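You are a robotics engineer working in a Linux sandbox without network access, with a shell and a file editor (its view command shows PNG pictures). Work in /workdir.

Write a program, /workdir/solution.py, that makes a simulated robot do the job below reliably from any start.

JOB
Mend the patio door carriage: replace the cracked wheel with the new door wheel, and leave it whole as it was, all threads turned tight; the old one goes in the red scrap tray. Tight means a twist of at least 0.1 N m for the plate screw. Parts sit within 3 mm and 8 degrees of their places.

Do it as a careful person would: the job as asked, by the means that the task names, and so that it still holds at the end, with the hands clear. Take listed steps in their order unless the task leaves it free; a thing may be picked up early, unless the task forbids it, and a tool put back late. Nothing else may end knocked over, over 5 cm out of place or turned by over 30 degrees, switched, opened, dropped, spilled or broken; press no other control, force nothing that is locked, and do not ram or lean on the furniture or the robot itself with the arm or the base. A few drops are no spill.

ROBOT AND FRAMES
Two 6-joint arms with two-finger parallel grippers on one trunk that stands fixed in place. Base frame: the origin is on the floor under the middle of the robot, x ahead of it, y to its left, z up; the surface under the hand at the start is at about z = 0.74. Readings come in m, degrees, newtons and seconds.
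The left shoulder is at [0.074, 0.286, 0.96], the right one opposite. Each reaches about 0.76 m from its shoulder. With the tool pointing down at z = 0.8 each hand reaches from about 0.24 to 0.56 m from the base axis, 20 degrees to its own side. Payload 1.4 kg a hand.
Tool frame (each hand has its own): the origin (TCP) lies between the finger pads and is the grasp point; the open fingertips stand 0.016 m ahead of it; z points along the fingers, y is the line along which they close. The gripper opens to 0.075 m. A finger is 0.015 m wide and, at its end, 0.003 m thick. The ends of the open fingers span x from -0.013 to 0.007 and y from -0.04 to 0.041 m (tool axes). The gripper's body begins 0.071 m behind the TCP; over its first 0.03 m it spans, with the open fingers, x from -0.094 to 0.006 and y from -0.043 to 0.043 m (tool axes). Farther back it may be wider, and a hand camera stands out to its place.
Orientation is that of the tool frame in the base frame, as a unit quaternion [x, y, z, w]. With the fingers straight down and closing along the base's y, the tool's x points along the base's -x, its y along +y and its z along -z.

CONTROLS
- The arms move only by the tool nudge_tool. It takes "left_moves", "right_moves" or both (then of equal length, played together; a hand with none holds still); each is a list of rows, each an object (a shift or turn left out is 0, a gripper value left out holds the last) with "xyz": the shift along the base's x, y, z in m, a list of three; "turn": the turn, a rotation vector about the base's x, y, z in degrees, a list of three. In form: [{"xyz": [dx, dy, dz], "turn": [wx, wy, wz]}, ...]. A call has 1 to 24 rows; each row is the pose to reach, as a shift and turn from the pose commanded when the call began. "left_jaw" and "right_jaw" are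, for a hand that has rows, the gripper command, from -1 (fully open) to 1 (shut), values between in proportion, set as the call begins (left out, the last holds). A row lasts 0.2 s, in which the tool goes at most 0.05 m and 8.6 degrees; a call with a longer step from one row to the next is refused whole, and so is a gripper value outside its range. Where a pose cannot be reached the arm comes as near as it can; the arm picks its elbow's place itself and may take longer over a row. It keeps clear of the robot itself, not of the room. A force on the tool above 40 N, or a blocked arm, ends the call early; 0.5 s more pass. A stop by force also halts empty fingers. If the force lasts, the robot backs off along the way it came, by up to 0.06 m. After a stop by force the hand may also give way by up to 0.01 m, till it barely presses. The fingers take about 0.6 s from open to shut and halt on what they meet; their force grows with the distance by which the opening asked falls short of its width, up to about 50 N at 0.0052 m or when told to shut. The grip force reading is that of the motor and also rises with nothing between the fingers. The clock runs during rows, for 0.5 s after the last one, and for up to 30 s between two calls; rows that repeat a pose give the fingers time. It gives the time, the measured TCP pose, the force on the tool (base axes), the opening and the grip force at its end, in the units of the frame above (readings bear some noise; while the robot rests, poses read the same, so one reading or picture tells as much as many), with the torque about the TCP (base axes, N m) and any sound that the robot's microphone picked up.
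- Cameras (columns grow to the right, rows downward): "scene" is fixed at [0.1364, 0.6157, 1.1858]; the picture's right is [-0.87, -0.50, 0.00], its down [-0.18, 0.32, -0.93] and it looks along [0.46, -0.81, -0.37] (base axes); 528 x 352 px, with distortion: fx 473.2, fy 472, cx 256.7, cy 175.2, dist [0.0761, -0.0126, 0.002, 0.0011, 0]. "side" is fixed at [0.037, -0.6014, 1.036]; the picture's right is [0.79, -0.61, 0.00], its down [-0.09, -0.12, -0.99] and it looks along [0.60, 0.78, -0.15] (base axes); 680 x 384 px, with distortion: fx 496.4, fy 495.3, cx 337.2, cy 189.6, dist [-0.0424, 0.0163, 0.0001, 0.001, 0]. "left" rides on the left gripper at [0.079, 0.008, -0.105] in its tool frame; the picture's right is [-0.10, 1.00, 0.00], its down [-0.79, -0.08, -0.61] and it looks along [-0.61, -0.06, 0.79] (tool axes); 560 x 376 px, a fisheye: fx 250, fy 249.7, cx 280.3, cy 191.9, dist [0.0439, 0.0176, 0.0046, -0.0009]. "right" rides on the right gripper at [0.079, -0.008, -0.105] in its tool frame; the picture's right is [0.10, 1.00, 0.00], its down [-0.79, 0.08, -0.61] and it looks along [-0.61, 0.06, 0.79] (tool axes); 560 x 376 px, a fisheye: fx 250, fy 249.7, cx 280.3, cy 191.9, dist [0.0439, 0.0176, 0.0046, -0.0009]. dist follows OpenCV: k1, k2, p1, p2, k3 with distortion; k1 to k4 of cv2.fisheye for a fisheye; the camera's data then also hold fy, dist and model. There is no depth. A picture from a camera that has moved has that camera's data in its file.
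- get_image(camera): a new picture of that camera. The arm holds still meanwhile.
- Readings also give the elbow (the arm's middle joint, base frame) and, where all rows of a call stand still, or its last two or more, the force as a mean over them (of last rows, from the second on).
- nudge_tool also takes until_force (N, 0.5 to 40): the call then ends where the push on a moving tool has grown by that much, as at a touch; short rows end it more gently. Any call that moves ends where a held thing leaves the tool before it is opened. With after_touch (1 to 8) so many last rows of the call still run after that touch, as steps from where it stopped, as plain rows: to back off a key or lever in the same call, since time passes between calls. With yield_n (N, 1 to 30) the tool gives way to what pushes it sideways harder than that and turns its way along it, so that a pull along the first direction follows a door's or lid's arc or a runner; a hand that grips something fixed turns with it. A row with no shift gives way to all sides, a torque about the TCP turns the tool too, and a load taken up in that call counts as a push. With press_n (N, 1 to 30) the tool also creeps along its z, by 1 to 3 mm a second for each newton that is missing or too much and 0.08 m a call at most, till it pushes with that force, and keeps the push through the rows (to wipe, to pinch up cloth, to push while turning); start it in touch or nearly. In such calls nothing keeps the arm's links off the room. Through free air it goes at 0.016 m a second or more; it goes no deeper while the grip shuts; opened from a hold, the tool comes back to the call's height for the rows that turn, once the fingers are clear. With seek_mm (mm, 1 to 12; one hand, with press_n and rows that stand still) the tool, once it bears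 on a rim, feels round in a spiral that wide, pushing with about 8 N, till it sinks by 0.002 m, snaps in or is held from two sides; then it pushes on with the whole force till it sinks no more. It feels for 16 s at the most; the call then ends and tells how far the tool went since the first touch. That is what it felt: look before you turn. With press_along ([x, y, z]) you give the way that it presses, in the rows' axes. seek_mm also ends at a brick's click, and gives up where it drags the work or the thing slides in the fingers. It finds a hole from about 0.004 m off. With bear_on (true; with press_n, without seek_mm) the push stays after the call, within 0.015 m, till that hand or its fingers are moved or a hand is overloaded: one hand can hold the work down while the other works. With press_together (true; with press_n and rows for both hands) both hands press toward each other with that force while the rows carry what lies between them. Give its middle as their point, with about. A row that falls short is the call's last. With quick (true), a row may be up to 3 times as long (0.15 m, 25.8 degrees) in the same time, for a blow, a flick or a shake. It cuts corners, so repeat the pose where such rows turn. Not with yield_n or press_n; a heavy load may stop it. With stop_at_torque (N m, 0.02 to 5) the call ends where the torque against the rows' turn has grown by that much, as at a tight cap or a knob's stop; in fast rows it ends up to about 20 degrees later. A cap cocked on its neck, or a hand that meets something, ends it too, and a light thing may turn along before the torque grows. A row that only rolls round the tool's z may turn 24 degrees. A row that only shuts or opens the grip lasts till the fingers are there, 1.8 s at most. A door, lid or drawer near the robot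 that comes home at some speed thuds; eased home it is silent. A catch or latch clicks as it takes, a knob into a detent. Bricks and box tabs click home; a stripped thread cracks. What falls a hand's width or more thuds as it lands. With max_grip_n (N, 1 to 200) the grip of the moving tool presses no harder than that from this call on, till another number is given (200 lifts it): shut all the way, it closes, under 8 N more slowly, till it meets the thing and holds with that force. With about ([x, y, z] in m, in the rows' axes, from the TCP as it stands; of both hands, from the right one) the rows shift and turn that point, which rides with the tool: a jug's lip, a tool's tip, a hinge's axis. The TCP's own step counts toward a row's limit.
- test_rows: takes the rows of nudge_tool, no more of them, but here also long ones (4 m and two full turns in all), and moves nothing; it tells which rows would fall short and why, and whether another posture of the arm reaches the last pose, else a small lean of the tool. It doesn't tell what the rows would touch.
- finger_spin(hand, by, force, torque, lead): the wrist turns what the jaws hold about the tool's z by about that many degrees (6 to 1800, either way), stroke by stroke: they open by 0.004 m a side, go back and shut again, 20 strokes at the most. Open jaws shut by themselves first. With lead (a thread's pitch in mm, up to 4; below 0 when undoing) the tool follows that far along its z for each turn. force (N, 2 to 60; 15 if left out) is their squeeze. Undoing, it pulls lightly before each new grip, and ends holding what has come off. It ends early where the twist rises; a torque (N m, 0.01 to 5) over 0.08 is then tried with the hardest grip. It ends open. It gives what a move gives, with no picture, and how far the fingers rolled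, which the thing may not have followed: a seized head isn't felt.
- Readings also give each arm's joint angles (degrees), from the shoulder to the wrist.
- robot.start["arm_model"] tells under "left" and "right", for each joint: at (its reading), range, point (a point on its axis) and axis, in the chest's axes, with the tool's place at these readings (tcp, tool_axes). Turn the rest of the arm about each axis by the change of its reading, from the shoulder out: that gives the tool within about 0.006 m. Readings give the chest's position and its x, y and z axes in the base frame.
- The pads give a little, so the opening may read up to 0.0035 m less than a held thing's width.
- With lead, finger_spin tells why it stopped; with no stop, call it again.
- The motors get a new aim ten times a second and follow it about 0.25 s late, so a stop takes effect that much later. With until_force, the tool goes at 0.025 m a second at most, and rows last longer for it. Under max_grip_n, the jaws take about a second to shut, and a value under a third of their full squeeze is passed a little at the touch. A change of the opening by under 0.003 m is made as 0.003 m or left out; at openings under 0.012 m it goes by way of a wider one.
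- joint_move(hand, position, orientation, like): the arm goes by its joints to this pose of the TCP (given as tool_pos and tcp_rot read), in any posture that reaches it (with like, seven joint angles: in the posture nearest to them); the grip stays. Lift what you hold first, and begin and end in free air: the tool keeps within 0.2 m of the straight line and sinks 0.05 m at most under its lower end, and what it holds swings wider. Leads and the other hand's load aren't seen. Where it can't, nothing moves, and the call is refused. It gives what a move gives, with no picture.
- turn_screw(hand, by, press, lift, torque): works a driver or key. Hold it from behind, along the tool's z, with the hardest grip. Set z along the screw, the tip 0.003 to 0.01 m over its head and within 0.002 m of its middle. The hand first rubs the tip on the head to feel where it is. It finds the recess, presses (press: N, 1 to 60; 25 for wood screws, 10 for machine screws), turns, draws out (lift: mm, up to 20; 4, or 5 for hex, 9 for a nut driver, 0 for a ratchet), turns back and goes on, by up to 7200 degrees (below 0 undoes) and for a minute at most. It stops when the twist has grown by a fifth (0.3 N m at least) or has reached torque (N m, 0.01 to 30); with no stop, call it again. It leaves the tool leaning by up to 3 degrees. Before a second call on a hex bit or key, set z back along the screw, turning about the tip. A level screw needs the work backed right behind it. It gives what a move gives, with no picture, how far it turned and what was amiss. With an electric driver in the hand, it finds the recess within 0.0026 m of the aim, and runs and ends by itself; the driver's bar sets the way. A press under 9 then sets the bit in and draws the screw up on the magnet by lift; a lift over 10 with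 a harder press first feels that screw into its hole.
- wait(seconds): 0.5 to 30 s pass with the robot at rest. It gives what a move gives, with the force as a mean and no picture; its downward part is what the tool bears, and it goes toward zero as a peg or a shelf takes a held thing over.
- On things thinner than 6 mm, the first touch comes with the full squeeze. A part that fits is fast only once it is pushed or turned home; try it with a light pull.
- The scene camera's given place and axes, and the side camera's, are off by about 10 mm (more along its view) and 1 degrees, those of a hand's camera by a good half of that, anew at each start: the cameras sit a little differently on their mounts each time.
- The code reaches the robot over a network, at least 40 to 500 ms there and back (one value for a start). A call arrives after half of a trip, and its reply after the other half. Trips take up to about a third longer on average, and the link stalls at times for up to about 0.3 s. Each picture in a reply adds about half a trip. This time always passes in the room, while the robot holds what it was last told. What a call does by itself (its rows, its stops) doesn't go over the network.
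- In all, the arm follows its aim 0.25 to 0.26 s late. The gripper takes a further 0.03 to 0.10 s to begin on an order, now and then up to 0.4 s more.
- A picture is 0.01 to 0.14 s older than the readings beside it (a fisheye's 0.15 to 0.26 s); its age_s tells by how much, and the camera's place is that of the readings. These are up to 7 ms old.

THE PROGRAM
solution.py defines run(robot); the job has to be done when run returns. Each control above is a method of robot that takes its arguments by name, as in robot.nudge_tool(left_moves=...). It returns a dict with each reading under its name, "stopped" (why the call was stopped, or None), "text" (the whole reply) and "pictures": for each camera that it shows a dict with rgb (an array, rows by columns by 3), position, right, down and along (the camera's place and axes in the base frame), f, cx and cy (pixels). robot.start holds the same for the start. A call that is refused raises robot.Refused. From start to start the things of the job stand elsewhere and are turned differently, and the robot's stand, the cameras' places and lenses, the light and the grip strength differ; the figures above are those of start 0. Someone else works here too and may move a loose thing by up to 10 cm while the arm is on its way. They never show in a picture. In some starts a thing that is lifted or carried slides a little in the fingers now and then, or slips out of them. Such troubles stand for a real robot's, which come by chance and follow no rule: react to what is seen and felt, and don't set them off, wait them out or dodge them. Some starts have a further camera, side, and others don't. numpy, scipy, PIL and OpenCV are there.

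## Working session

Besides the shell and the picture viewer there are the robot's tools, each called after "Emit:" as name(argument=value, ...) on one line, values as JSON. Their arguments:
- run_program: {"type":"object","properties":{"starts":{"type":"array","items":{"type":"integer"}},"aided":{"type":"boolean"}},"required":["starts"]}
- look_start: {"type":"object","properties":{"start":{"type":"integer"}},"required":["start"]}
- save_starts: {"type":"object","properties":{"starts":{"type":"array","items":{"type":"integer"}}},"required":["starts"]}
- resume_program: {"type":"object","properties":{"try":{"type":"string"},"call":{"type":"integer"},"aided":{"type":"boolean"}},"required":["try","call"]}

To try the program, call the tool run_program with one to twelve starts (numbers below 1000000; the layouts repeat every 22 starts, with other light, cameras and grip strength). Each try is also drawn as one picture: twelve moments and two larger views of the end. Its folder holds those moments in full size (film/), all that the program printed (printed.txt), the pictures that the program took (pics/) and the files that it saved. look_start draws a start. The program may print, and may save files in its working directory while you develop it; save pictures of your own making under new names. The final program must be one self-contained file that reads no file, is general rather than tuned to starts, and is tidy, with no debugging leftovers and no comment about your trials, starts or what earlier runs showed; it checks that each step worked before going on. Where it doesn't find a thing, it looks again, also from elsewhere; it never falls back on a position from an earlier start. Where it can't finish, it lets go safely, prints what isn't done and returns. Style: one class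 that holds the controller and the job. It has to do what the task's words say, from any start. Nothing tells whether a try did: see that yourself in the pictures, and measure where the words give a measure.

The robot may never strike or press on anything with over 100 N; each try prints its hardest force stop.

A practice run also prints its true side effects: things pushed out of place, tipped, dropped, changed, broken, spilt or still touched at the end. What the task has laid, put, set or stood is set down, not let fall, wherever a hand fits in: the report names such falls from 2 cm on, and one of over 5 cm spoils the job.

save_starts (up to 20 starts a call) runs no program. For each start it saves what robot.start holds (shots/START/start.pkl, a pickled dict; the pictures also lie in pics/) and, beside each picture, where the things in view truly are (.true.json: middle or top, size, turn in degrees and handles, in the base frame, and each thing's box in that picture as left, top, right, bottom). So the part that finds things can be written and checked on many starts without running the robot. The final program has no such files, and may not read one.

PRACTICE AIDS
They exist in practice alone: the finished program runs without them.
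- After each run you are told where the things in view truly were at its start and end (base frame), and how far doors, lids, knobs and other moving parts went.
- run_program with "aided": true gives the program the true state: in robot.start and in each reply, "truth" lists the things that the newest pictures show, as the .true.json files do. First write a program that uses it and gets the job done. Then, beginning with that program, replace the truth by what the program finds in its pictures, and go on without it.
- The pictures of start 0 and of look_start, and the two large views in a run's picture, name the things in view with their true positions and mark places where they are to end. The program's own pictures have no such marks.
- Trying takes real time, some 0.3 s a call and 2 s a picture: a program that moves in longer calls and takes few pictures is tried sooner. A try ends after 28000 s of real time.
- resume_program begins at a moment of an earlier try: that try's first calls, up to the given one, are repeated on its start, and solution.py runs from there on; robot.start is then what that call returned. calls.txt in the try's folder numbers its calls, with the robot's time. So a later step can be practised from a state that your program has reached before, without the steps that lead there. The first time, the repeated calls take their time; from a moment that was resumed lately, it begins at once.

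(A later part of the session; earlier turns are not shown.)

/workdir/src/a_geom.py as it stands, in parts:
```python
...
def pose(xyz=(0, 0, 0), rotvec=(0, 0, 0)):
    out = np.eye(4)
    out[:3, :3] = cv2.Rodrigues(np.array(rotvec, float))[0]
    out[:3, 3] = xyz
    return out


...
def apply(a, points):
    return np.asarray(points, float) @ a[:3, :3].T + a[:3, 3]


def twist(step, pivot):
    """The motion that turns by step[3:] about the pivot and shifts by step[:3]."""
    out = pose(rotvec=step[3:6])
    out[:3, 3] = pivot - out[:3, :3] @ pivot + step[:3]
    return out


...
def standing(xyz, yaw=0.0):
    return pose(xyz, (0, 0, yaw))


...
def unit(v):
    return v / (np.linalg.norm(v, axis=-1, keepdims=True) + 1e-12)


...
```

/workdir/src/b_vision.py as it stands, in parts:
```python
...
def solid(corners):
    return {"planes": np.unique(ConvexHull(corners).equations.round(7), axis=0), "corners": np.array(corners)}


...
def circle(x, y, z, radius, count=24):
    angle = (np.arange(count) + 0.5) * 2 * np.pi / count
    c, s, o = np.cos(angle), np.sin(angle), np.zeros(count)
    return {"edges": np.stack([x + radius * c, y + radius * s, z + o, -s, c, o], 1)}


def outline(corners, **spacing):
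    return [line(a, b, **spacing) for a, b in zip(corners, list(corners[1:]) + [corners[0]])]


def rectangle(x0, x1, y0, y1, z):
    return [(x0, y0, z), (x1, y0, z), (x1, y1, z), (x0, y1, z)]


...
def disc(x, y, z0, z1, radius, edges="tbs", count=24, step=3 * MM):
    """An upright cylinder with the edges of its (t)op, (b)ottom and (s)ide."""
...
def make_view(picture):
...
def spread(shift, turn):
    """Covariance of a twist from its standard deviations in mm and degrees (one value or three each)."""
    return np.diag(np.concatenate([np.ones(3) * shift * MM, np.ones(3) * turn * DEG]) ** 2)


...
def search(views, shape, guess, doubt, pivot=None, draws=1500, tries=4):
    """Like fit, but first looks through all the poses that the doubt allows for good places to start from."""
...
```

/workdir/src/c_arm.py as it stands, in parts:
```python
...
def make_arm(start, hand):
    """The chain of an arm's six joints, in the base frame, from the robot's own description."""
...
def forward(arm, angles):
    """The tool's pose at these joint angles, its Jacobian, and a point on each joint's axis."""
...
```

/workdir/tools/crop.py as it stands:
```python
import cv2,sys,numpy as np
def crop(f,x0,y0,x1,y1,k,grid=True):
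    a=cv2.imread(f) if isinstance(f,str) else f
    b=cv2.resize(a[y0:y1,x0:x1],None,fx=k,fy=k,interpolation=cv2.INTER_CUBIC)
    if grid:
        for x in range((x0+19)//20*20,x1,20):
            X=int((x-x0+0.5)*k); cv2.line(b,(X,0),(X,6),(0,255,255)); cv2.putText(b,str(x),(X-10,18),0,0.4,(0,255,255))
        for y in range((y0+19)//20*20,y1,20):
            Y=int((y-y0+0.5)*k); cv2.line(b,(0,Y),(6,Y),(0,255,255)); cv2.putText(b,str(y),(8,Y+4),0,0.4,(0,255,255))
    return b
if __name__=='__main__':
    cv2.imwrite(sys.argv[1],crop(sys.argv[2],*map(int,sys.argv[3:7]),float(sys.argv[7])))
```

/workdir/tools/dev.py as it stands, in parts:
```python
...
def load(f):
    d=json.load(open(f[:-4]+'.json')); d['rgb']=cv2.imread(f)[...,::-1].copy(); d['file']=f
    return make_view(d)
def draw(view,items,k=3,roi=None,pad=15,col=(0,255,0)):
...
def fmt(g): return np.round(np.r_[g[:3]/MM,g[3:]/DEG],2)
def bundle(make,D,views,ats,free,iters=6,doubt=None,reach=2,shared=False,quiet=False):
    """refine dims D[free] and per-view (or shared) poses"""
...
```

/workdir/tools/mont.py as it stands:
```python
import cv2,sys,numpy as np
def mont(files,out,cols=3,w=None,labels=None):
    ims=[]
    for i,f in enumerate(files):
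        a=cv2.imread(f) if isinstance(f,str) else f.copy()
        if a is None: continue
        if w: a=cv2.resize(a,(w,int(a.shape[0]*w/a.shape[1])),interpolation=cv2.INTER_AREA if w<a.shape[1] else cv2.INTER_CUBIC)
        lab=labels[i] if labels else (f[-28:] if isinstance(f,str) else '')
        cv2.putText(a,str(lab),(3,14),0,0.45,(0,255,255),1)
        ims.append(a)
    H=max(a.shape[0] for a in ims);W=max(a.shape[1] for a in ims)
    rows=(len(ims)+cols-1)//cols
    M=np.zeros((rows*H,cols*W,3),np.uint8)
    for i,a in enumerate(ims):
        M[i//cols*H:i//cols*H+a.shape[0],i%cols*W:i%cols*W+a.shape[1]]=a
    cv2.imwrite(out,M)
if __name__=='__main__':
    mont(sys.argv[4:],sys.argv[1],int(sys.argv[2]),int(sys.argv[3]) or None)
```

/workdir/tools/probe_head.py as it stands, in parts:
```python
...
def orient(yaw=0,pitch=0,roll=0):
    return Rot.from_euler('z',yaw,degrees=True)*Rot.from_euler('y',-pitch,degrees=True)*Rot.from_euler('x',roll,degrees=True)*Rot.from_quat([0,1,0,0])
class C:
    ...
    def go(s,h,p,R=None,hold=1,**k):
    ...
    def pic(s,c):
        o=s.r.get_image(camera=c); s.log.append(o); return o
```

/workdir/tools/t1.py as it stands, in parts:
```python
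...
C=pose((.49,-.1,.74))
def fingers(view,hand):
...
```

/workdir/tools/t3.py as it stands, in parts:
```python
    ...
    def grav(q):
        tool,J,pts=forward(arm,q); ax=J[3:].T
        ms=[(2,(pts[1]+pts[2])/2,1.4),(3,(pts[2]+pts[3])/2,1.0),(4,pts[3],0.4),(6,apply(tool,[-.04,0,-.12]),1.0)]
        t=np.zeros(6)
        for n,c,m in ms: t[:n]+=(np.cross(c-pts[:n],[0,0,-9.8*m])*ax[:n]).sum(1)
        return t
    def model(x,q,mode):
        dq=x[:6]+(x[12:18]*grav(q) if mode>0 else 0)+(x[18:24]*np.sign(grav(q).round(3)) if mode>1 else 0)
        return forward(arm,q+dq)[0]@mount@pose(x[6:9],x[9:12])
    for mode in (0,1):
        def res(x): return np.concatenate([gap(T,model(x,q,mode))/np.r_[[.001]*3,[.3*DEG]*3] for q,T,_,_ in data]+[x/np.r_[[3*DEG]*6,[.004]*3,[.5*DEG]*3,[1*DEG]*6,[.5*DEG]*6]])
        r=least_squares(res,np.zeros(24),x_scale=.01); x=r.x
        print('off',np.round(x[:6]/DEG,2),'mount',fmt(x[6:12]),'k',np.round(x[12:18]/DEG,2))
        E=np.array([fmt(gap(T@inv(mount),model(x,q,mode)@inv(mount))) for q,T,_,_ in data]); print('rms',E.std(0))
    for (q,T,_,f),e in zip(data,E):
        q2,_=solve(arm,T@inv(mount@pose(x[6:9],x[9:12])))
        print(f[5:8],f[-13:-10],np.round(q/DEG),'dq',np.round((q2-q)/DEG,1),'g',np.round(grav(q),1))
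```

View /workdir/view/a.png

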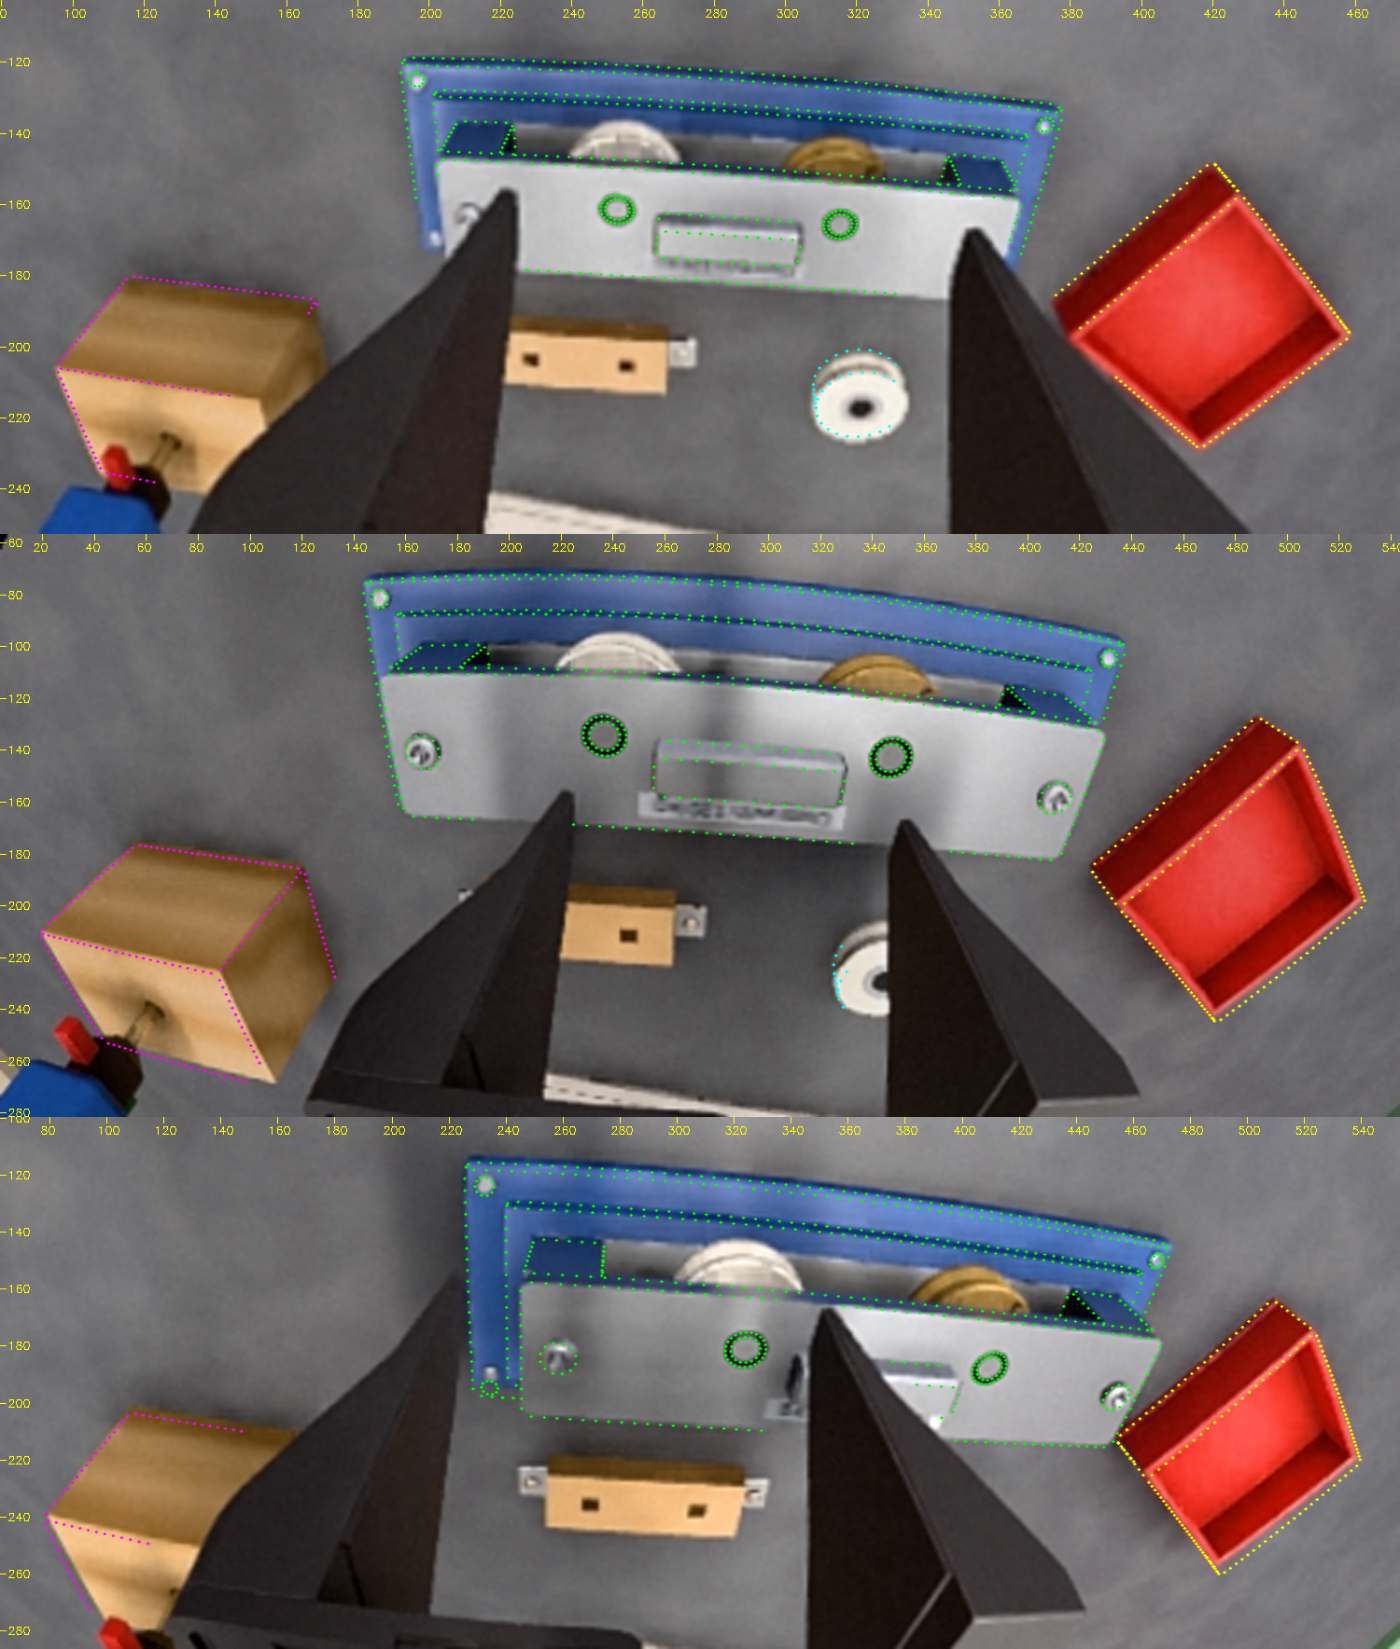

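```bash
cd /workdir; cat > tools/t5.py <<'E'
__name__='x'
exec(open('/workdir/tools/t1.py').read())
def placed(shape,at):
    out=[]
    for p in shape:
        if 'corners' in p: out.append(solid(apply(at,p['corners'])))
        elif 'edges' in p: out.append({'edges':np.hstack([apply(at,p['edges'][:,:3]),p['edges'][:,3:]@at[:3,:3].T])})
        elif 'side' in p:
            x,y,r,h=p['side']; c=apply(at,[x,y,0]); out.append({'side':(c[0],c[1],r,h+c[2])})
    return out
def fixture(d):
    s=box(d['bx0'],d['bx1'],-d['by'],d['by'],d['h0'],d['h1'])+box(d['sx0'],d['sx1'],-d['sy'],d['sy'],d['h1'],d['h2'])
    for k in(-1,1):
        s+=box(-d['ex'],d['ex'],*sorted((k*d['ey'],k*d['eo'])),d['h2'],.0405,edges='bs')
        s+=[circle(-.006,k*.04,.045,d['hole'],24),circle(-.006,k*.04,d['pz'],d['pin'],16)]
        s+=disc(0,k*.094,.045,d['hz'],d['head'],'t',12)
        s+=disc(-.006,k*.04,.016,.032,.021,'')
        for m in('ox0','ox1'): s+=disc(d[m],k*d['oy'],d['h1'],d['oz'],d['or'],'t',10)
    s+=box(-d['px'],d['px'],-d['py'],d['py'],d['p0'],.045,'tb')
    s+=box(d['rx0'],d['rx1'],-d['ry'],d['ry'],.045,d['rz'],'tb')
    s+=placed(box(-.035,.035,-.0525,.0525,0,.07),standing((d['kx'],d['ky'],0),d['ka']*10))
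    s+=placed(box(-.048,.048,-.06,.06,0,.028),standing((d['tx'],d['ty'],0),d['ta']*10))
    s+=box(d['ux0'],d['ux1'],d['uy0'],d['uy1'],0,d['uz'])
    for y in (d['v0'],d['v1']): s+=outline(rectangle(d['vx']-d['vr'],d['vx']+d['vr'],y-d['vr'],y+d['vr'],d['uz']),step=.002,trim=.0005)
    return s
D=dict(bx0=-.0431,bx1=.039,by=.1281,h0=0,h1=.008,sx0=-.0331,sx1=.029,sy=.1141,h2=.014,ey=.0831,eo=.1052,ex=.0231,hole=.006,pin=.004,pz=.045,head=.0053,hz=.047,p0=.039,rx0=-.0057,rx1=.0055,ry=.0251,ox0=-.038,ox1=.033,oy=.1215,oz=.009,px=.0231,py=.1051,rz=.057,
  kx=.111,ky=-.244,ka=-.4*DEG,tx=.046,ty=.23,ta=-3.4*DEG,ux0=.074,ux1=.104,uy0=-.093,uy1=-.02,uz=.014,v0=-.077,v1=-.037,vx=.089,vr=.0032); D['or']=.0027
vs=[]
for f,T,sh,c in pickle.load(open('view/poses.pkl','rb')):
    if c>150 and '000_' not in f and '017_r' not in f and '046_l' not in f:
        v=load(f); v['pose']=T; fingers(v,'left' if 'left' in f else 'right'); vs.append(v)
ats=[fit([v],fixture(D),C,spread(5,2),reaches=(6,5,4,3,3,2,2))['at'] for v in vs]
D,ats=bundle(fixture,D,vs,ats,list(D),iters=8,reach=3.5)
ats=[fit([v],fixture(D),a,spread(5,2),reaches=(6,5,4,3,3,2,2))['at'] for v,a in zip(vs,ats)]
D,ats=bundle(fixture,D,vs,ats,list(D),iters=8,reach=2.5)
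D,ats=bundle(fixture,D,vs,ats,list(D),iters=8,reach=1.5)
pickle.dump([(v['file'],C@inv(a)@v['pose']) for v,a in zip(vs,ats)],open('view/poses2.pkl','wb'))
E
python3 tools/t5.py; python3 tools/t3.py | grep -v mount..\\[\\[
```

```text
rms 0.389 bx0=-43.71(0.05) bx1=41.67(0.08) by=127.87(0.07) h0=-0.21(0.09) h1=6.68(0.06) sx0=-31.85(0.04) sx1=29.20(0.14) sy=113.98(0.08) h2=13.73(0.07) ey=83.20(0.09) eo=105.28(0.09) ex=22.98(0.06) hole=6.33(0.03) pin=4.03(0.04) pz=44.88(0.08) head=4.23(0.06) hz=47.30(0.09) p0=38.18(0.09) rx0=-5.97(0.06) rx1=5.36(0.07) ry=24.81(0.10) ox0=-37.14(0.09) ox1=34.93(0.13) oy=121.13(0.09) oz=9.07(0.10) px=23.18(0.02) py=105.37(0.07) rz=56.58(0.11) kx=110.91(0.09) ky=-243.93(0.11) ka=-6.55(0.11) tx=45.65(0.07) ty=229.65(0.10) ta=-59.04(0.09) ux0=79.80(0.09) ux1=110.36(0.15) uy0=-94.28(0.29) uy1=-20.03(0.10) uz=12.88(0.11) v0=-78.67(0.24) v1=-34.67(0.24) vx=91.51(0.21) vr=0.01(0.13) or=2.48(0.05)
rms 0.314 bx0=-43.90(0.05) bx1=42.05(0.07) by=127.86(0.07) h0=-0.20(0.09) h1=6.76(0.07) sx0=-31.85(0.04) sx1=29.33(0.15) sy=114.01(0.08) h2=13.72(0.08) ey=83.17(0.10) eo=105.25(0.09) ex=23.02(0.06) hole=6.33(0.03) pin=3.99(0.04) pz=44.92(0.08) head=4.09(0.06) hz=47.18(0.10) p0=38.07(0.09) rx0=-5.83(0.06) rx1=5.35(0.08) ry=24.42(0.10) ox0=-37.13(0.10) ox1=34.96(0.14) oy=121.11(0.09) oz=9.06(0.11) px=23.19(0.02) py=105.33(0.07) rz=56.41(0.12) kx=110.88(0.09) ky=-243.92(0.11) ka=-6.53(0.12) tx=45.81(0.07) ty=229.78(0.11) ta=-59.05(0.10) ux0=79.89(0.09) ux1=110.53(0.15) uy0=-93.84(0.31) uy1=-20.05(0.10) uz=12.79(0.11) v0=-78.66(0.25) v1=-34.68(0.24) vx=91.65(0.22) vr=0.00(0.13) or=2.48(0.05)
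rms 0.236 bx0=-43.97(0.05) bx1=42.08(0.08) by=127.82(0.08) h0=-0.15(0.10) h1=6.86(0.08) sx0=-31.86(0.05) sx1=29.34(0.16) sy=114.01(0.09) h2=13.70(0.08) ey=83.14(0.10) eo=105.22(0.10) ex=23.02(0.06) hole=6.33(0.03) pin=3.94(0.05) pz=44.89(0.09) head=4.13(0.07) hz=47.19(0.11) p0=38.03(0.10) rx0=-5.77(0.07) rx1=5.30(0.08) ry=24.27(0.12) ox0=-37.13(0.11) ox1=35.02(0.16) oy=121.07(0.10) oz=9.03(0.12) px=23.18(0.03) py=105.30(0.08) rz=56.41(0.13) kx=110.84(0.10) ky=-243.79(0.12) ka=-6.51(0.13) tx=45.98(0.08) ty=230.00(0.12) ta=-59.04(0.11) ux0=79.93(0.10) ux1=110.60(0.16) uy0=-93.75(0.35) uy1=-20.03(0.11) uz=12.73(0.12) v0=-78.64(0.29) v1=-34.65(0.26) vx=91.70(0.24) vr=-0.00(0.14) or=2.48(0.06)
right mount [[ 0.0973 -0.7867 -0.6096  0.0803]
 [ 0.9953  0.077   0.0595 -0.0075]
 [ 0.0002 -0.6125  0.7905 -0.1051]]
off [-0.23  1.27 -1.36  1.96  0.31  1.13] mount [-4.86  3.54 -3.43 -0.59 -0.08  0.19] k [0. 0. 0. 0. 0. 0.]
rms [1.6409 2.5809 1.5952 0.3395 0.3649 0.1328]
off [-0.25  1.64 -1.28  2.07  0.33  1.12] mount [-4.7   2.81 -3.   -0.56 -0.08  0.18] k [-0.   -0.04 -0.07  0.7  -1.13 -0.01]
rms [1.5431 2.4819 1.4966 0.342  0.3696 0.1352]
003 003 [27. 37. 63. 80. 90. 27.] dq [-0.4  1.3 -1.7  2.1  0.6  1.2] g [ 0.   9.5  4.7 -0.   0.  -0. ]
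003 006 [25. 51. 55. 74. 90. 25.] dq [-0.2  1.4 -2.1  2.5  0.6  1.1] g [ 0.  10.9  4.7 -0.   0.  -0. ]
003 008 [23. 67. 34. 80. 90. 23.] dq [-0.2  2.6 -4.4  3.5  0.5  1.1] g [ 0.  12.   4.7 -0.   0.  -0. ]
003 010 [16. 46. 71. 64. 90. 17.] dq [-0.2  1.4 -2.   2.4  0.4  1.2] g [ 0.  10.3  4.5 -0.1  0.   0. ]
003 013 [34. 51. 60. 60. 92. 14.] dq [-0.5  1.3 -1.5  2.4  0.6  1. ] g [ 0.  11.1  4.8  0.2 -0.  -0. ]
003 015 [ 24.  54.  48.  78.  90. -36.] dq [-0.4  1.2 -1.6  2.   0.7  0.9] g [ 0.  11.1  4.7 -0.  -0.   0. ]
003 018 [16. 50. 56. 74. 90. 55.] dq [-0.   1.5 -2.2  2.3  0.4  1.2] g [ 0.  10.8  4.7 -0.   0.   0. ]
003 020 [13. 43. 54. 84. 90. 13.] dq [-0.1  1.9 -2.8  2.8  0.4  1.3] g [ 0.  10.   4.6 -0.   0.   0. ]
003 023 [-6. 21. 95. 34. 87. -5.] dq [-0.1  1.4 -1.5  2.1 -0.   1.6] g [0.  8.  5.1 0.5 0.  0. ]
004 003 [27. 37. 73. 69. 90. 27.] dq [-0.5  1.1 -1.1  1.9  0.6  1.1] g [ 0.   9.5  4.6 -0.   0.  -0. ]
004 006 [ 31.  31. 109.  19. 102.  29.] dq [-0.8  1.1 -0.8  1.6  0.3  0.7] g [ 0.   8.3  4.2  0.4 -0.1 -0. ]
004 008 [ 22.  26. 122.   4. 101.  19.] dq [-0.5  1.1 -0.8  1.4  0.1  0.7] g [ 0.   7.4  3.9  0.5 -0.1  0. ]
004 010 [17. 40. 80. 60. 90. 17.] dq [-0.2  1.2 -1.7  2.2  0.5  1.1] g [ 0.   9.7  4.5 -0.   0.   0. ]
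004 013 [ 16.  40.  79.  57.  81. -64.] dq [-0.5  1.4 -2.   2.5  0.6  0.7] g [ 0.   9.8  4.6  0.1  0.  -0. ]
004 015 [  9.  41.  86.  46.  72. -69.] dq [-0.6  1.3 -1.7  2.3  0.2  0.6] g [0.  9.7 4.5 0.1 0.1 0. ]
004 020 [15. 67. 37. 66. 93. 14.] dq [-0.1  2.8 -4.8  4.   0.3  1.1] g [ 0.  12.2  4.9  0.2 -0.   0. ]
004 022 [19. 76. 19. 75. 92. 13.] dq [-0.3 -0.1  1.9  1.3  0.4  1.1] g [ 0.  12.6  4.8  0.2 -0.   0. ]
004 024 [ 8. 38. 73. 69. 91. 12.] dq [-0.1  1.4 -2.7  2.3  0.2  1.2] g [ 0.   9.5  4.6 -0.   0.   0. ]
004 027 [-10.  37.  78.  43.  85.  -7.] dq [ 0.1  1.3 -1.5  2.1 -0.6  1.5] g [ 0.   9.9  5.   0.4  0.  -0. ]
004 034 [-23.  35.  83.  47.  63. -55.] dq [ 0.2  1.3 -1.5  2.   0.1  1.6] g [ 0.   9.4  4.9  0.3  0.2 -0. ]
004 036 [-19.   6. 106.  67.  90. -15.] dq [-0.1  1.5 -1.1  1.3 -0.3  1.4] g [ 0.   5.4  4.6 -0.  -0.   0. ]
left mount [[-0.0978 -0.7867 -0.6096  0.0796]
 [ 0.9952 -0.0774 -0.0599  0.0074]
 [-0.0001 -0.6125  0.7905 -0.1051]]
off [ 0.51 -2.06  3.61 -3.1   1.94  5.44] mount [-3.16 -1.83 -5.31 -0.46 -0.02 -0.08] k [0. 0. 0. 0. 0. 0.]
rms [1.2879 1.2818 0.9703 0.2131 0.1582 0.1814]
off [ 0.44 -3.61  1.14 -3.09  1.76  5.37] mount [-3.31 -2.83 -3.98 -0.27  0.06 -0.01] k [ 0.    0.11  0.52  0.21  0.07 -0.07]
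rms [1.1857 1.1312 0.6458 0.0924 0.0958 0.1911]
004 /03 [30. 39. 70. 71. 90.  1.] dq [ 0.3 -2.3  3.1 -3.   1.7  5.6] g [ 0.   9.7  4.6 -0.   0.  -0. ]
004 /04 [39. 63. 37. 70. 90. -0.] dq [ 0.4 -3.5  6.1 -4.3  1.8  5.5] g [ 0.  12.   4.9  0.2  0.  -0. ]
004 /04 [ 33.  53.  64.  50.  76. -46.] dq [ 0.6 -2.3  3.7 -3.2  1.9  5.4] g [ 0.  11.3  4.8  0.2  0.1 -0. ]
004 /04 [ 34.  57.  51.  53.  72. -60.] dq [ 0.6 -2.7  4.3 -3.2  1.7  5.4] g [ 0.  11.8  5.   0.4  0.1  0. ]
004 /05 [ 39.  49.  74.  12.  66. -51.] dq [ 0.4 -2.5  4.1 -2.9  1.8  5. ] g [ 0.  11.3  5.3  0.8  0.1  0. ]
```

```bash
cd /workdir; python3 - <<'E'
s=open('tools/t3.py').read()
s=s[:s.index("    def model(")]+'''
    def model(x,q,mode):
        dq=x[:6]+(x[12:18]*grav(q) if mode&1 else 0)
        a=dict(arm)
        B=twist(np.r_[x[18:21],x[21:24]*(mode&2>0)],arm['points'][0])
        T=forward(arm,q+dq)[0]
        if mode&4:
            pts=forward(arm,q+dq)[2]; T[:3,3]+=x[24]*unit(pts[2]-pts[1])+x[25]*unit(pts[3]-pts[2])
        return B@T@mount@pose(x[6:9],x[9:12])
    for mode in (0,1,2,3,4,7):
        def res(x): return np.concatenate([gap(T,model(x,q,mode))/np.r_[[.0005]*3,[.15*DEG]*3] for q,T,_,_ in data]+[x/np.r_[[3*DEG]*6,[.004]*3,[.5*DEG]*3,[.3*DEG]*6,[.02]*3,[1*DEG]*3,.003,.003]])
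        r=least_squares(res,np.zeros(26),x_scale=.01,loss='soft_l1'); x=r.x
        print(mode,'off',np.round(x[:6]/DEG,2),'mount',fmt(x[6:12]),'k',np.round(x[12:18]/DEG,2),'base',fmt(x[18:24]),x[24:])
        E=np.array([fmt(gap(T@inv(mount),model(x,q,mode)@inv(mount))) for q,T,_,_ in data]); print('   rms',E.std(0))
    if h=='right': print(E)
'''
open('tools/t3.py','w').write(s)
E
python3 tools/t3.py | grep -v mount..\\[\\[
```

```text
right mount [[ 0.0973 -0.7867 -0.6096  0.0803]
 [ 0.9953  0.077   0.0595 -0.0075]
 [ 0.0002 -0.6125  0.7905 -0.1051]]
0 off [ 0.25  0.22 -0.17  1.85  0.43  1.64] mount [-4.26  2.69 -5.69 -0.63 -0.05  0.14] k [-0. -0.  0. -0. -0. -0.] base [ 7.02 -2.67 -3.62  0.    0.    0.  ] [0. 0.]
   rms [1.8685 1.5444 1.3849 0.3123 0.3761 0.1349]
1 off [ 0.36 -0.51 -0.13  2.01  0.4   1.75] mount [-4.11  2.15 -5.15 -0.62 -0.08  0.12] k [ 0.    0.05 -0.01  0.67 -0.17 -0.  ] base [ 7.9  -3.54 -4.42  0.    0.    0.  ] [0. 0.]
   rms [1.7884 1.3611 1.2606 0.3035 0.3229 0.1348]
2 off [ 0.19  1.1  -0.05  1.67  0.1   1.62] mount [-4.18  2.95 -5.95 -0.45 -0.    0.18] k [-0.  0.  0. -0.  0.  0.] base [ 7.79 -2.93 -4.02 -0.08 -1.06  0.02] [0. 0.]
   rms [1.9483 1.2519 1.3093 0.1628 0.3597 0.1301]
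3 off [ 0.28  0.48 -0.2   1.86  0.1   1.72] mount [-4.04  2.53 -5.54 -0.43 -0.04  0.15] k [ 0.    0.04  0.03  0.58  0.07 -0.  ] base [ 8.66 -3.64 -5.17 -0.03 -1.1   0.03] [0. 0.]
   rms [1.8744 1.1148 1.1893 0.1538 0.3107 0.1295]
4 off [ 0.23  0.28 -0.18  1.76  0.42  1.62] mount [-4.34  3.06 -6.17 -0.59 -0.06  0.13] k [ 0. -0.  0. -0. -0. -0.] base [ 8.62 -1.93 -3.32  0.    0.    0.  ] [-0.0009 -0.0014]
   rms [1.7685 1.3134 1.4159 0.3186 0.3731 0.1353]
7 off [0.2  0.41 0.32 1.73 0.18 1.62] mount [-4.2   3.03 -6.08 -0.38 -0.02  0.17] k [ 0.    0.08 -0.09  0.55  0.08 -0.  ] base [ 9.8  -2.18 -3.57  0.06 -1.21  0.02] [-0.0023 -0.0004]
   rms [1.6576 0.998  1.275  0.1512 0.3081 0.1275]
[[ 1.   -0.77  0.3  -0.    0.01 -0.23]
 [-0.23  0.42  0.59  0.   -0.03  0.05]
 [ 0.41  0.78 -0.01  0.1  -0.25  0.05]
 [-0.05  0.1   0.1  -0.01  0.02  0.  ]
 [ 0.35 -0.01  0.25  0.    0.12 -0.11]
 [ 0.08  0.53  0.3   0.18 -0.26  0.04]
 [-0.68  0.11  0.03 -0.06 -0.16  0.12]
 [ 0.24  0.58  0.43 -0.06  0.04  0.02]
 [-0.02 -0.71 -0.44  0.01  0.22 -0.21]
 [-0.05 -1.41 -0.22 -0.07  0.07 -0.21]
 [ 0.82 -1.27 -0.47  0.04  0.08 -0.17]
 [-0.29  0.01 -0.58  0.05 -0.04  0.11]
 [ 0.1   0.17  0.33 -0.02 -0.06  0.07]
 [-0.09  0.12  0.52 -0.07  0.05  0.1 ]
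 [ 0.13 -0.55  0.3   0.2  -0.21  0.09]
 [-0.05  0.6  -0.52  0.01  0.08  0.14]
 [-6.5  -3.46 -4.4  -0.33  1.   -0.1 ]
 [ 3.56  0.33  3.24  0.09 -0.81  0.02]
 [-0.04  1.39 -0.3   0.42 -0.13  0.22]
 [-0.3   0.34  1.04 -0.28 -0.04 -0.1 ]
 [-0.47 -0.72 -0.89  0.09  0.17 -0.13]]
left mount [[-0.0978 -0.7867 -0.6096  0.0796]
 [ 0.9952 -0.0774 -0.0599  0.0074]
 [-0.0001 -0.6125  0.7905 -0.1051]]
0 off [-0.25 -0.3   0.14 -1.3   1.94  4.71] mount [-0.23  3.73 -7.91 -0.61 -0.19 -0.24] k [ 0.  0. -0. -0.  0.  0.] base [-11.44  -2.59  -7.62   0.     0.     0.  ] [0. 0.]
   rms [0.4506 0.4141 0.4874 0.1052 0.2053 0.1803]
1 off [-0.17 -1.96 -0.39 -0.95  1.85  4.8 ] mount [-0.69  3.27 -7.32 -0.48 -0.12 -0.16] k [-0.    0.1   0.11  0.31 -0.03 -0.01] base [ -9.81  -2.13 -10.99   0.     0.     0.  ] [0. 0.]
   rms [0.4696 0.3864 0.2653 0.0614 0.1052 0.1914]
2 off [-0.11 -0.27  0.26 -1.31  1.33  5.03] mount [-0.15  3.8  -7.42 -0.52 -0.09 -0.16] k [ 0. -0. -0. -0.  0. -0.] base [-9.92 -0.57 -8.2   0.33 -0.48  0.01] [0. 0.]
   rms [0.5514 0.4047 0.4147 0.1004 0.1761 0.1101]
3 off [-0.04 -1.72 -0.41 -0.96  1.29  5.11] mount [-0.53  3.46 -6.96 -0.4  -0.04 -0.1 ] k [ 0.    0.09  0.14  0.22 -0.01 -0.  ] base [ -8.34  -0.23 -11.65   0.26  -0.53   0.  ] [0. 0.]
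   rms [0.6353 0.3516 0.2522 0.0559 0.0941 0.1161]
4 off [-0.22 -0.31  0.22 -1.37  1.93  4.73] mount [-0.23  3.65 -7.92 -0.6  -0.18 -0.24] k [-0. -0. -0. -0.  0.  0.] base [-10.69  -2.85  -7.09  -0.    -0.     0.  ] [-0.0004 -0.0004]
   rms [0.4469 0.4042 0.5162 0.1091 0.2013 0.1849]
7 off [-0.02 -2.    0.07 -1.52  1.3   5.13] mount [-0.42  2.85 -6.58 -0.39 -0.05 -0.11] k [ 0.    0.13  0.13  0.18 -0.01 -0.  ] base [-7.59 -0.77 -6.61  0.24 -0.57  0.  ] [-0.0024  0.0008]
   rms [0.5076 0.4087 0.2309 0.0483 0.0836 0.1136]
```

```bash
cd /workdir; python3 - <<'E'
src=open('tools/probe_head.py').read()
src+='''
def run(robot):
    c=C(robot)
    c.go('left',[0.33,0.2,0.95],orient())
    c.go('right',[0.30,-0.2,0.95],orient())
    for j in (-1,-0.5,0,0.5,1):
        z=[{'xyz':[0,0,0]}]*4
        o=robot.nudge_tool(left_moves=z,right_moves=z,left_jaw=j,right_jaw=j)
        print(j,o['left_width'],o['right_width'],o['left_grip_force'])
        c.pic('left');c.pic('right')
        c.log[-1]['w']=(o['left_width'],o['right_width'])
    c.go('right',[0.40,-0.15,0.85],orient(),right_jaw=0)
    c.go('left',[0.38,-0.05,0.87],orient(-70,45),left_jaw=-1,hold=3)
    c.pic('left')
    c.go('right',[0.40,-0.15,0.85],orient(-50),right_jaw=0,hold=3)
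    c.pic('left')
    pickle.dump(c.log,open('log.pkl','wb'))
'''
open('solution.py','w').write(src)
E
```

```text
(no output)
```

Emit:
run_program(starts=[0])

```text
start 0: the program ran to its end; ended at 25 s after 22 calls; force stops 0; side effects: none; picture: runs/006_start0/film.png
truly, at the start (base frame, m): door wheel middle [0.6, -0.029, 0.748], turned 132.0 degrees; door wheel middle [0.484, -0.14, 0.764], turned -90.0 degrees; side plate middle [0.49, -0.1, 0.788], turned -90.0 degrees; plate screw middle [0.49, -0.006, 0.782], turned -90.0 degrees; plate screw middle [0.49, -0.194, 0.782], turned -90.0 degrees; cracked wheel middle [0.484, -0.06, 0.764], turned -90.0 degrees; red scrap tray top [0.536, 0.13, 0.744], turned -34.0 degrees; carriage body middle [0.49, -0.1, 0.767], turned -90.0 degrees; scrap tray middle [0.536, 0.13, 0.754], turned -124.0 degrees; electric cross screwdriver middle [0.6, -0.343, 0.899], turned -94.0 degrees; way bar (green end pushed in: it drives in; red: o middle [0.595, -0.343, 0.848], slid to 0.005 (shut -0.005, open 0.005); electric cross screwdriver shaft middle [0.6, -0.344, 0.795], turned to -0.0 degrees (shut 0.0, open 360.0); tool block middle [0.601, -0.344, 0.775], turned -94.0 degrees
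truly, at the end (base frame, m): door wheel middle [0.6, -0.029, 0.748], turned 132.0 degrees; door wheel middle [0.484, -0.14, 0.764], turned -90.0 degrees; side plate middle [0.49, -0.1, 0.788], turned -90.0 degrees; plate screw middle [0.49, -0.006, 0.782], turned -90.0 degrees; plate screw middle [0.49, -0.194, 0.782], turned -90.0 degrees; cracked wheel middle [0.484, -0.06, 0.764], turned -90.0 degrees; red scrap tray top [0.536, 0.13, 0.744], turned -34.0 degrees; carriage body middle [0.49, -0.1, 0.767], turned -90.0 degrees; scrap tray middle [0.536, 0.13, 0.754], turned -124.0 degrees; way bar (green end pushed in: it drives in; red: o middle [0.595, -0.343, 0.848], slid to 0.005 (shut -0.005, open 0.005); electric cross screwdriver shaft middle [0.6, -0.344, 0.795], turned to -0.0 degrees (shut 0.0, open 360.0); electric cross screwdriver middle [0.6, -0.343, 0.899], turned -94.0 degrees; tool block middle [0.601, -0.344, 0.775], turned -94.0 degrees; leaflet middle [0.822, -0.029, 0.873], turned -101.0 degrees
truly, parts that move: way bar (green end pushed in: it drives in; red: o slides from -5 (shut) to 5 (open) mm: 5 at the start, 5 to 5 on the way, 5 at the end; electric cross screwdriver shaft turns from 0 (shut) to 360 (open) degrees: -0 at the start, -0 to -0 on the way, -0 at the end
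left [0.33 0.2  0.95] err [ 0.1 -0.7 -1. ] [0.23 0.34 0.  ] F [0.1, 0.1, 0.5] None [] 2.1 0.98
right [ 0.3  -0.2   0.95] err [0.1 2.1 0.6] [0.23 0.11 0.  ] F [0.8, -0.4, 0.3] None [] 3.6 0.61
-1 0.075 0.075 0.2
-0.5 0.056 0.056 0.0
0 0.038 0.038 0.1
0.5 0.019 0.019 0.0
1 0.0 0.0 38.1
right [ 0.4  -0.15  0.85] err [-1.2 -1.   0.3] [0.23 0.23 0.  ] F [-1.1, -0.4, -0.6] None [] 17.3 0.84
left [ 0.38 -0.05  0.87] err [ 2.5 -0.8  0.7] [-0.22  0.08  0.49] F [0.3, 0.6, -0.4] None [] 21.5 1.74
right [ 0.4  -0.15  0.85] err [-9.7 -7.6 -2.1] [-0.93  2.08  3.08] F [-1.4, -2.9, -0.5] None [] 25.0 1.34
```

```bash
cd /workdir; python3 - <<'E'
exec(open('/workdir/tools/dev.py').read())
fs=sorted(f for f in glob.glob('runs/006_start0/pics/*.png') if '000_' not in f); print([f[-13:] for f in fs])
def g(f): return (255*(cv2.imread(f)/255.)**0.55).astype(np.uint8)
R=[f for f in fs if 'right' in f]; L=[f for f in fs if 'left' in f]
mont([crop(g(R[0]),110,130,450,340,2.3),crop(g(R[2]),110,130,450,340,2.3),crop(g(R[4]),110,130,450,340,2.3),crop(g(L[-2]),110,110,450,320,2.3)],'view/a.png',2)
E
```

```text
['/005_left.png', '006_right.png', '/008_left.png', '009_right.png', '/011_left.png', '012_right.png', '/015_left.png', '016_right.png', '/018_left.png', '019_right.png', '/023_left.png', '/026_left.png']
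```

View /workdir/view/a.png

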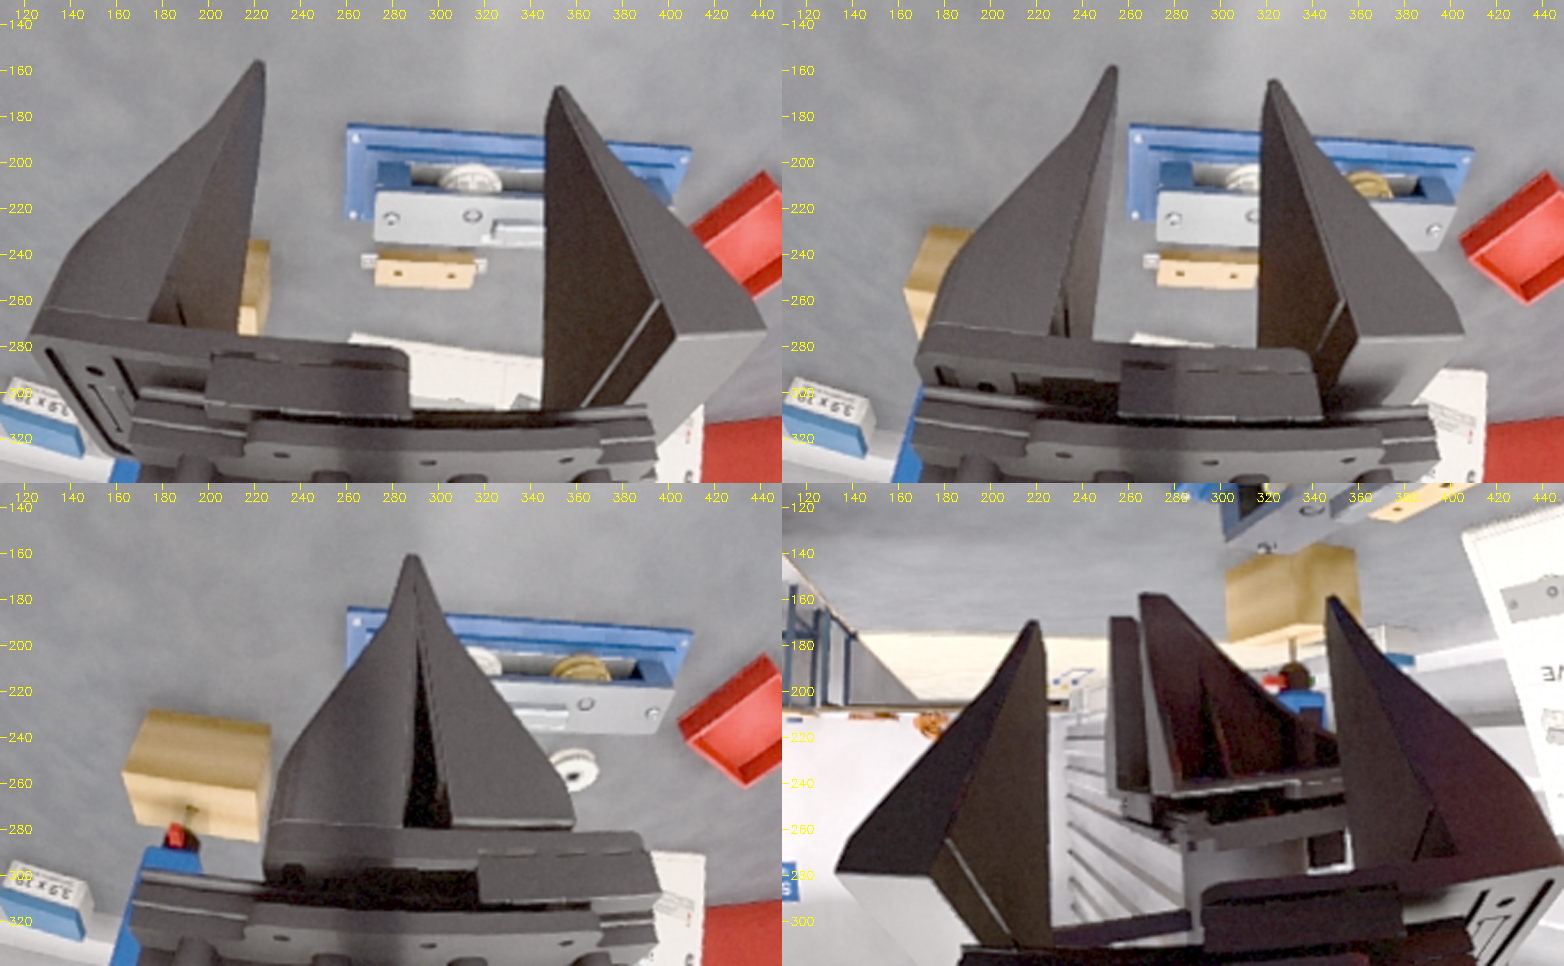

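```bash
cd /workdir; cat > tools/t6.py <<'E'
exec(open('/workdir/tools/dev.py').read())
from scipy.sparse import lil_matrix
def nominal(st,h): return inv(make_arm(st,h)['tool'])@make_view(st['pictures'][h])['read']
sts=[pickle.load(open(f'shots/{s}/start.pkl','rb')) for s in range(40)]
M={}
for h in('left','right'):
    ms=np.array([nominal(st,h) for st in sts]); M[h]=pose(ms[:,:3,3].mean(0),Rotation.from_matrix(ms[:,:3,:3]).mean().as_rotvec())
    print(h,M[h][:3,3],Rotation.from_matrix(M[h][:3,:3]).as_rotvec(),ms[:,:3,3].std(0))
print([ (st['pictures']['right']['f'],st['pictures']['right']['cx'],st['pictures']['right']['rgb'].shape[:2]) for st in sts[:8]])
ZO=[.015,.008,-.004,-.016,-.030,-.042,-.054]
ZI=[.0155,.008,-.005,-.03,-.06]
def make(d,w):
    s=[]
    for k,n in((-1,'a'),(1,'b')):
        o=[(d['x']+d['xs']*z*10,k*(w/2+d[f'{n}o{i}']),z) for i,z in enumerate(ZO)]
        inn=[(d[f'i{i}'],k*(w/2+d[f'y{i}']),z) for i,z in enumerate(ZI)]
        for P in (o,inn):
            for a,b in zip(P,P[1:]):
                a,b=np.array(a),np.array(b); t=(np.arange(5)+.5)[:,None]/5
                s.append({'edges':np.hstack([a+t*(b-a),np.tile(unit(b-a),(5,1))])})
        t=np.array([[.0008],[.0015],[.0022]])
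        s.append({'edges':np.hstack([[d['x']+d['xs']*.16,k*w/2,d['tip']]+t*[0,k,0],np.tile([0,1,0],(3,1))])})
    return s
D=dict(x=.0065,xs=0,tip=.016)
for n in 'ab':
    for i,y in enumerate([.003,.005,.008,.015,.023,.027,.029]): D[f'{n}o{i}']=y
for i,(x,y) in enumerate([(-.005,0),(-.010,0),(-.019,0),(-.04,.001),(-.065,.002)]): D[f'i{i}']=x; D[f'y{i}']=y
groups=[]
for h in('left','right'):
    fs=sorted(f for f in glob.glob('runs/006_start0/pics/*.png') if '000_' not in f and h in f)[:5]
    groups.append((h,[(load(f),w) for f,w in zip(fs,(.075,.05625,.0375,.01875,0.))]))
for st in sts[1:]:
    for h in('left','right'): groups.append((h,[(make_view(st['pictures'][h]),.075)]))
if __name__=='__main__':
  h,vs=groups[1]
  v=vs[0][0]; v['pose']=M[h]
  r=search([v],make(D,.075),np.eye(4),spread(4,.5),pivot=M[h][:3,3]); print(fmt(r['step']),r['share'])
  ims=[]
  for v,w in vs[::2]:
    v['pose']=M[h]; ims.append(draw(v,[(make(D,w),r['at'])],700))
  mont(ims,'view/a.png',2)
E
python3 tools/t6.py
```

```text
left [ 0.0793  0.0078 -0.1054] [-0.4967 -0.5475  1.6018] [0.0006 0.0005 0.0006]
right [ 0.0794 -0.0075 -0.1055] [-0.5338 -0.4838  1.4155] [0.0009 0.0008 0.0004]
[(250.0, 280.3, (376, 560)), (250.0, 280.3, (376, 560)), (250.0, 280.3, (376, 560)), (250.0, 280.3, (376, 560)), (250.0, 280.3, (376, 560)), (250.0, 280.3, (376, 560)), (250.0, 280.3, (376, 560)), (250.0, 280.3, (376, 560))]
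[-4.3   4.37  1.22 -0.04 -0.22 -0.12] 0.37905725510395727
```

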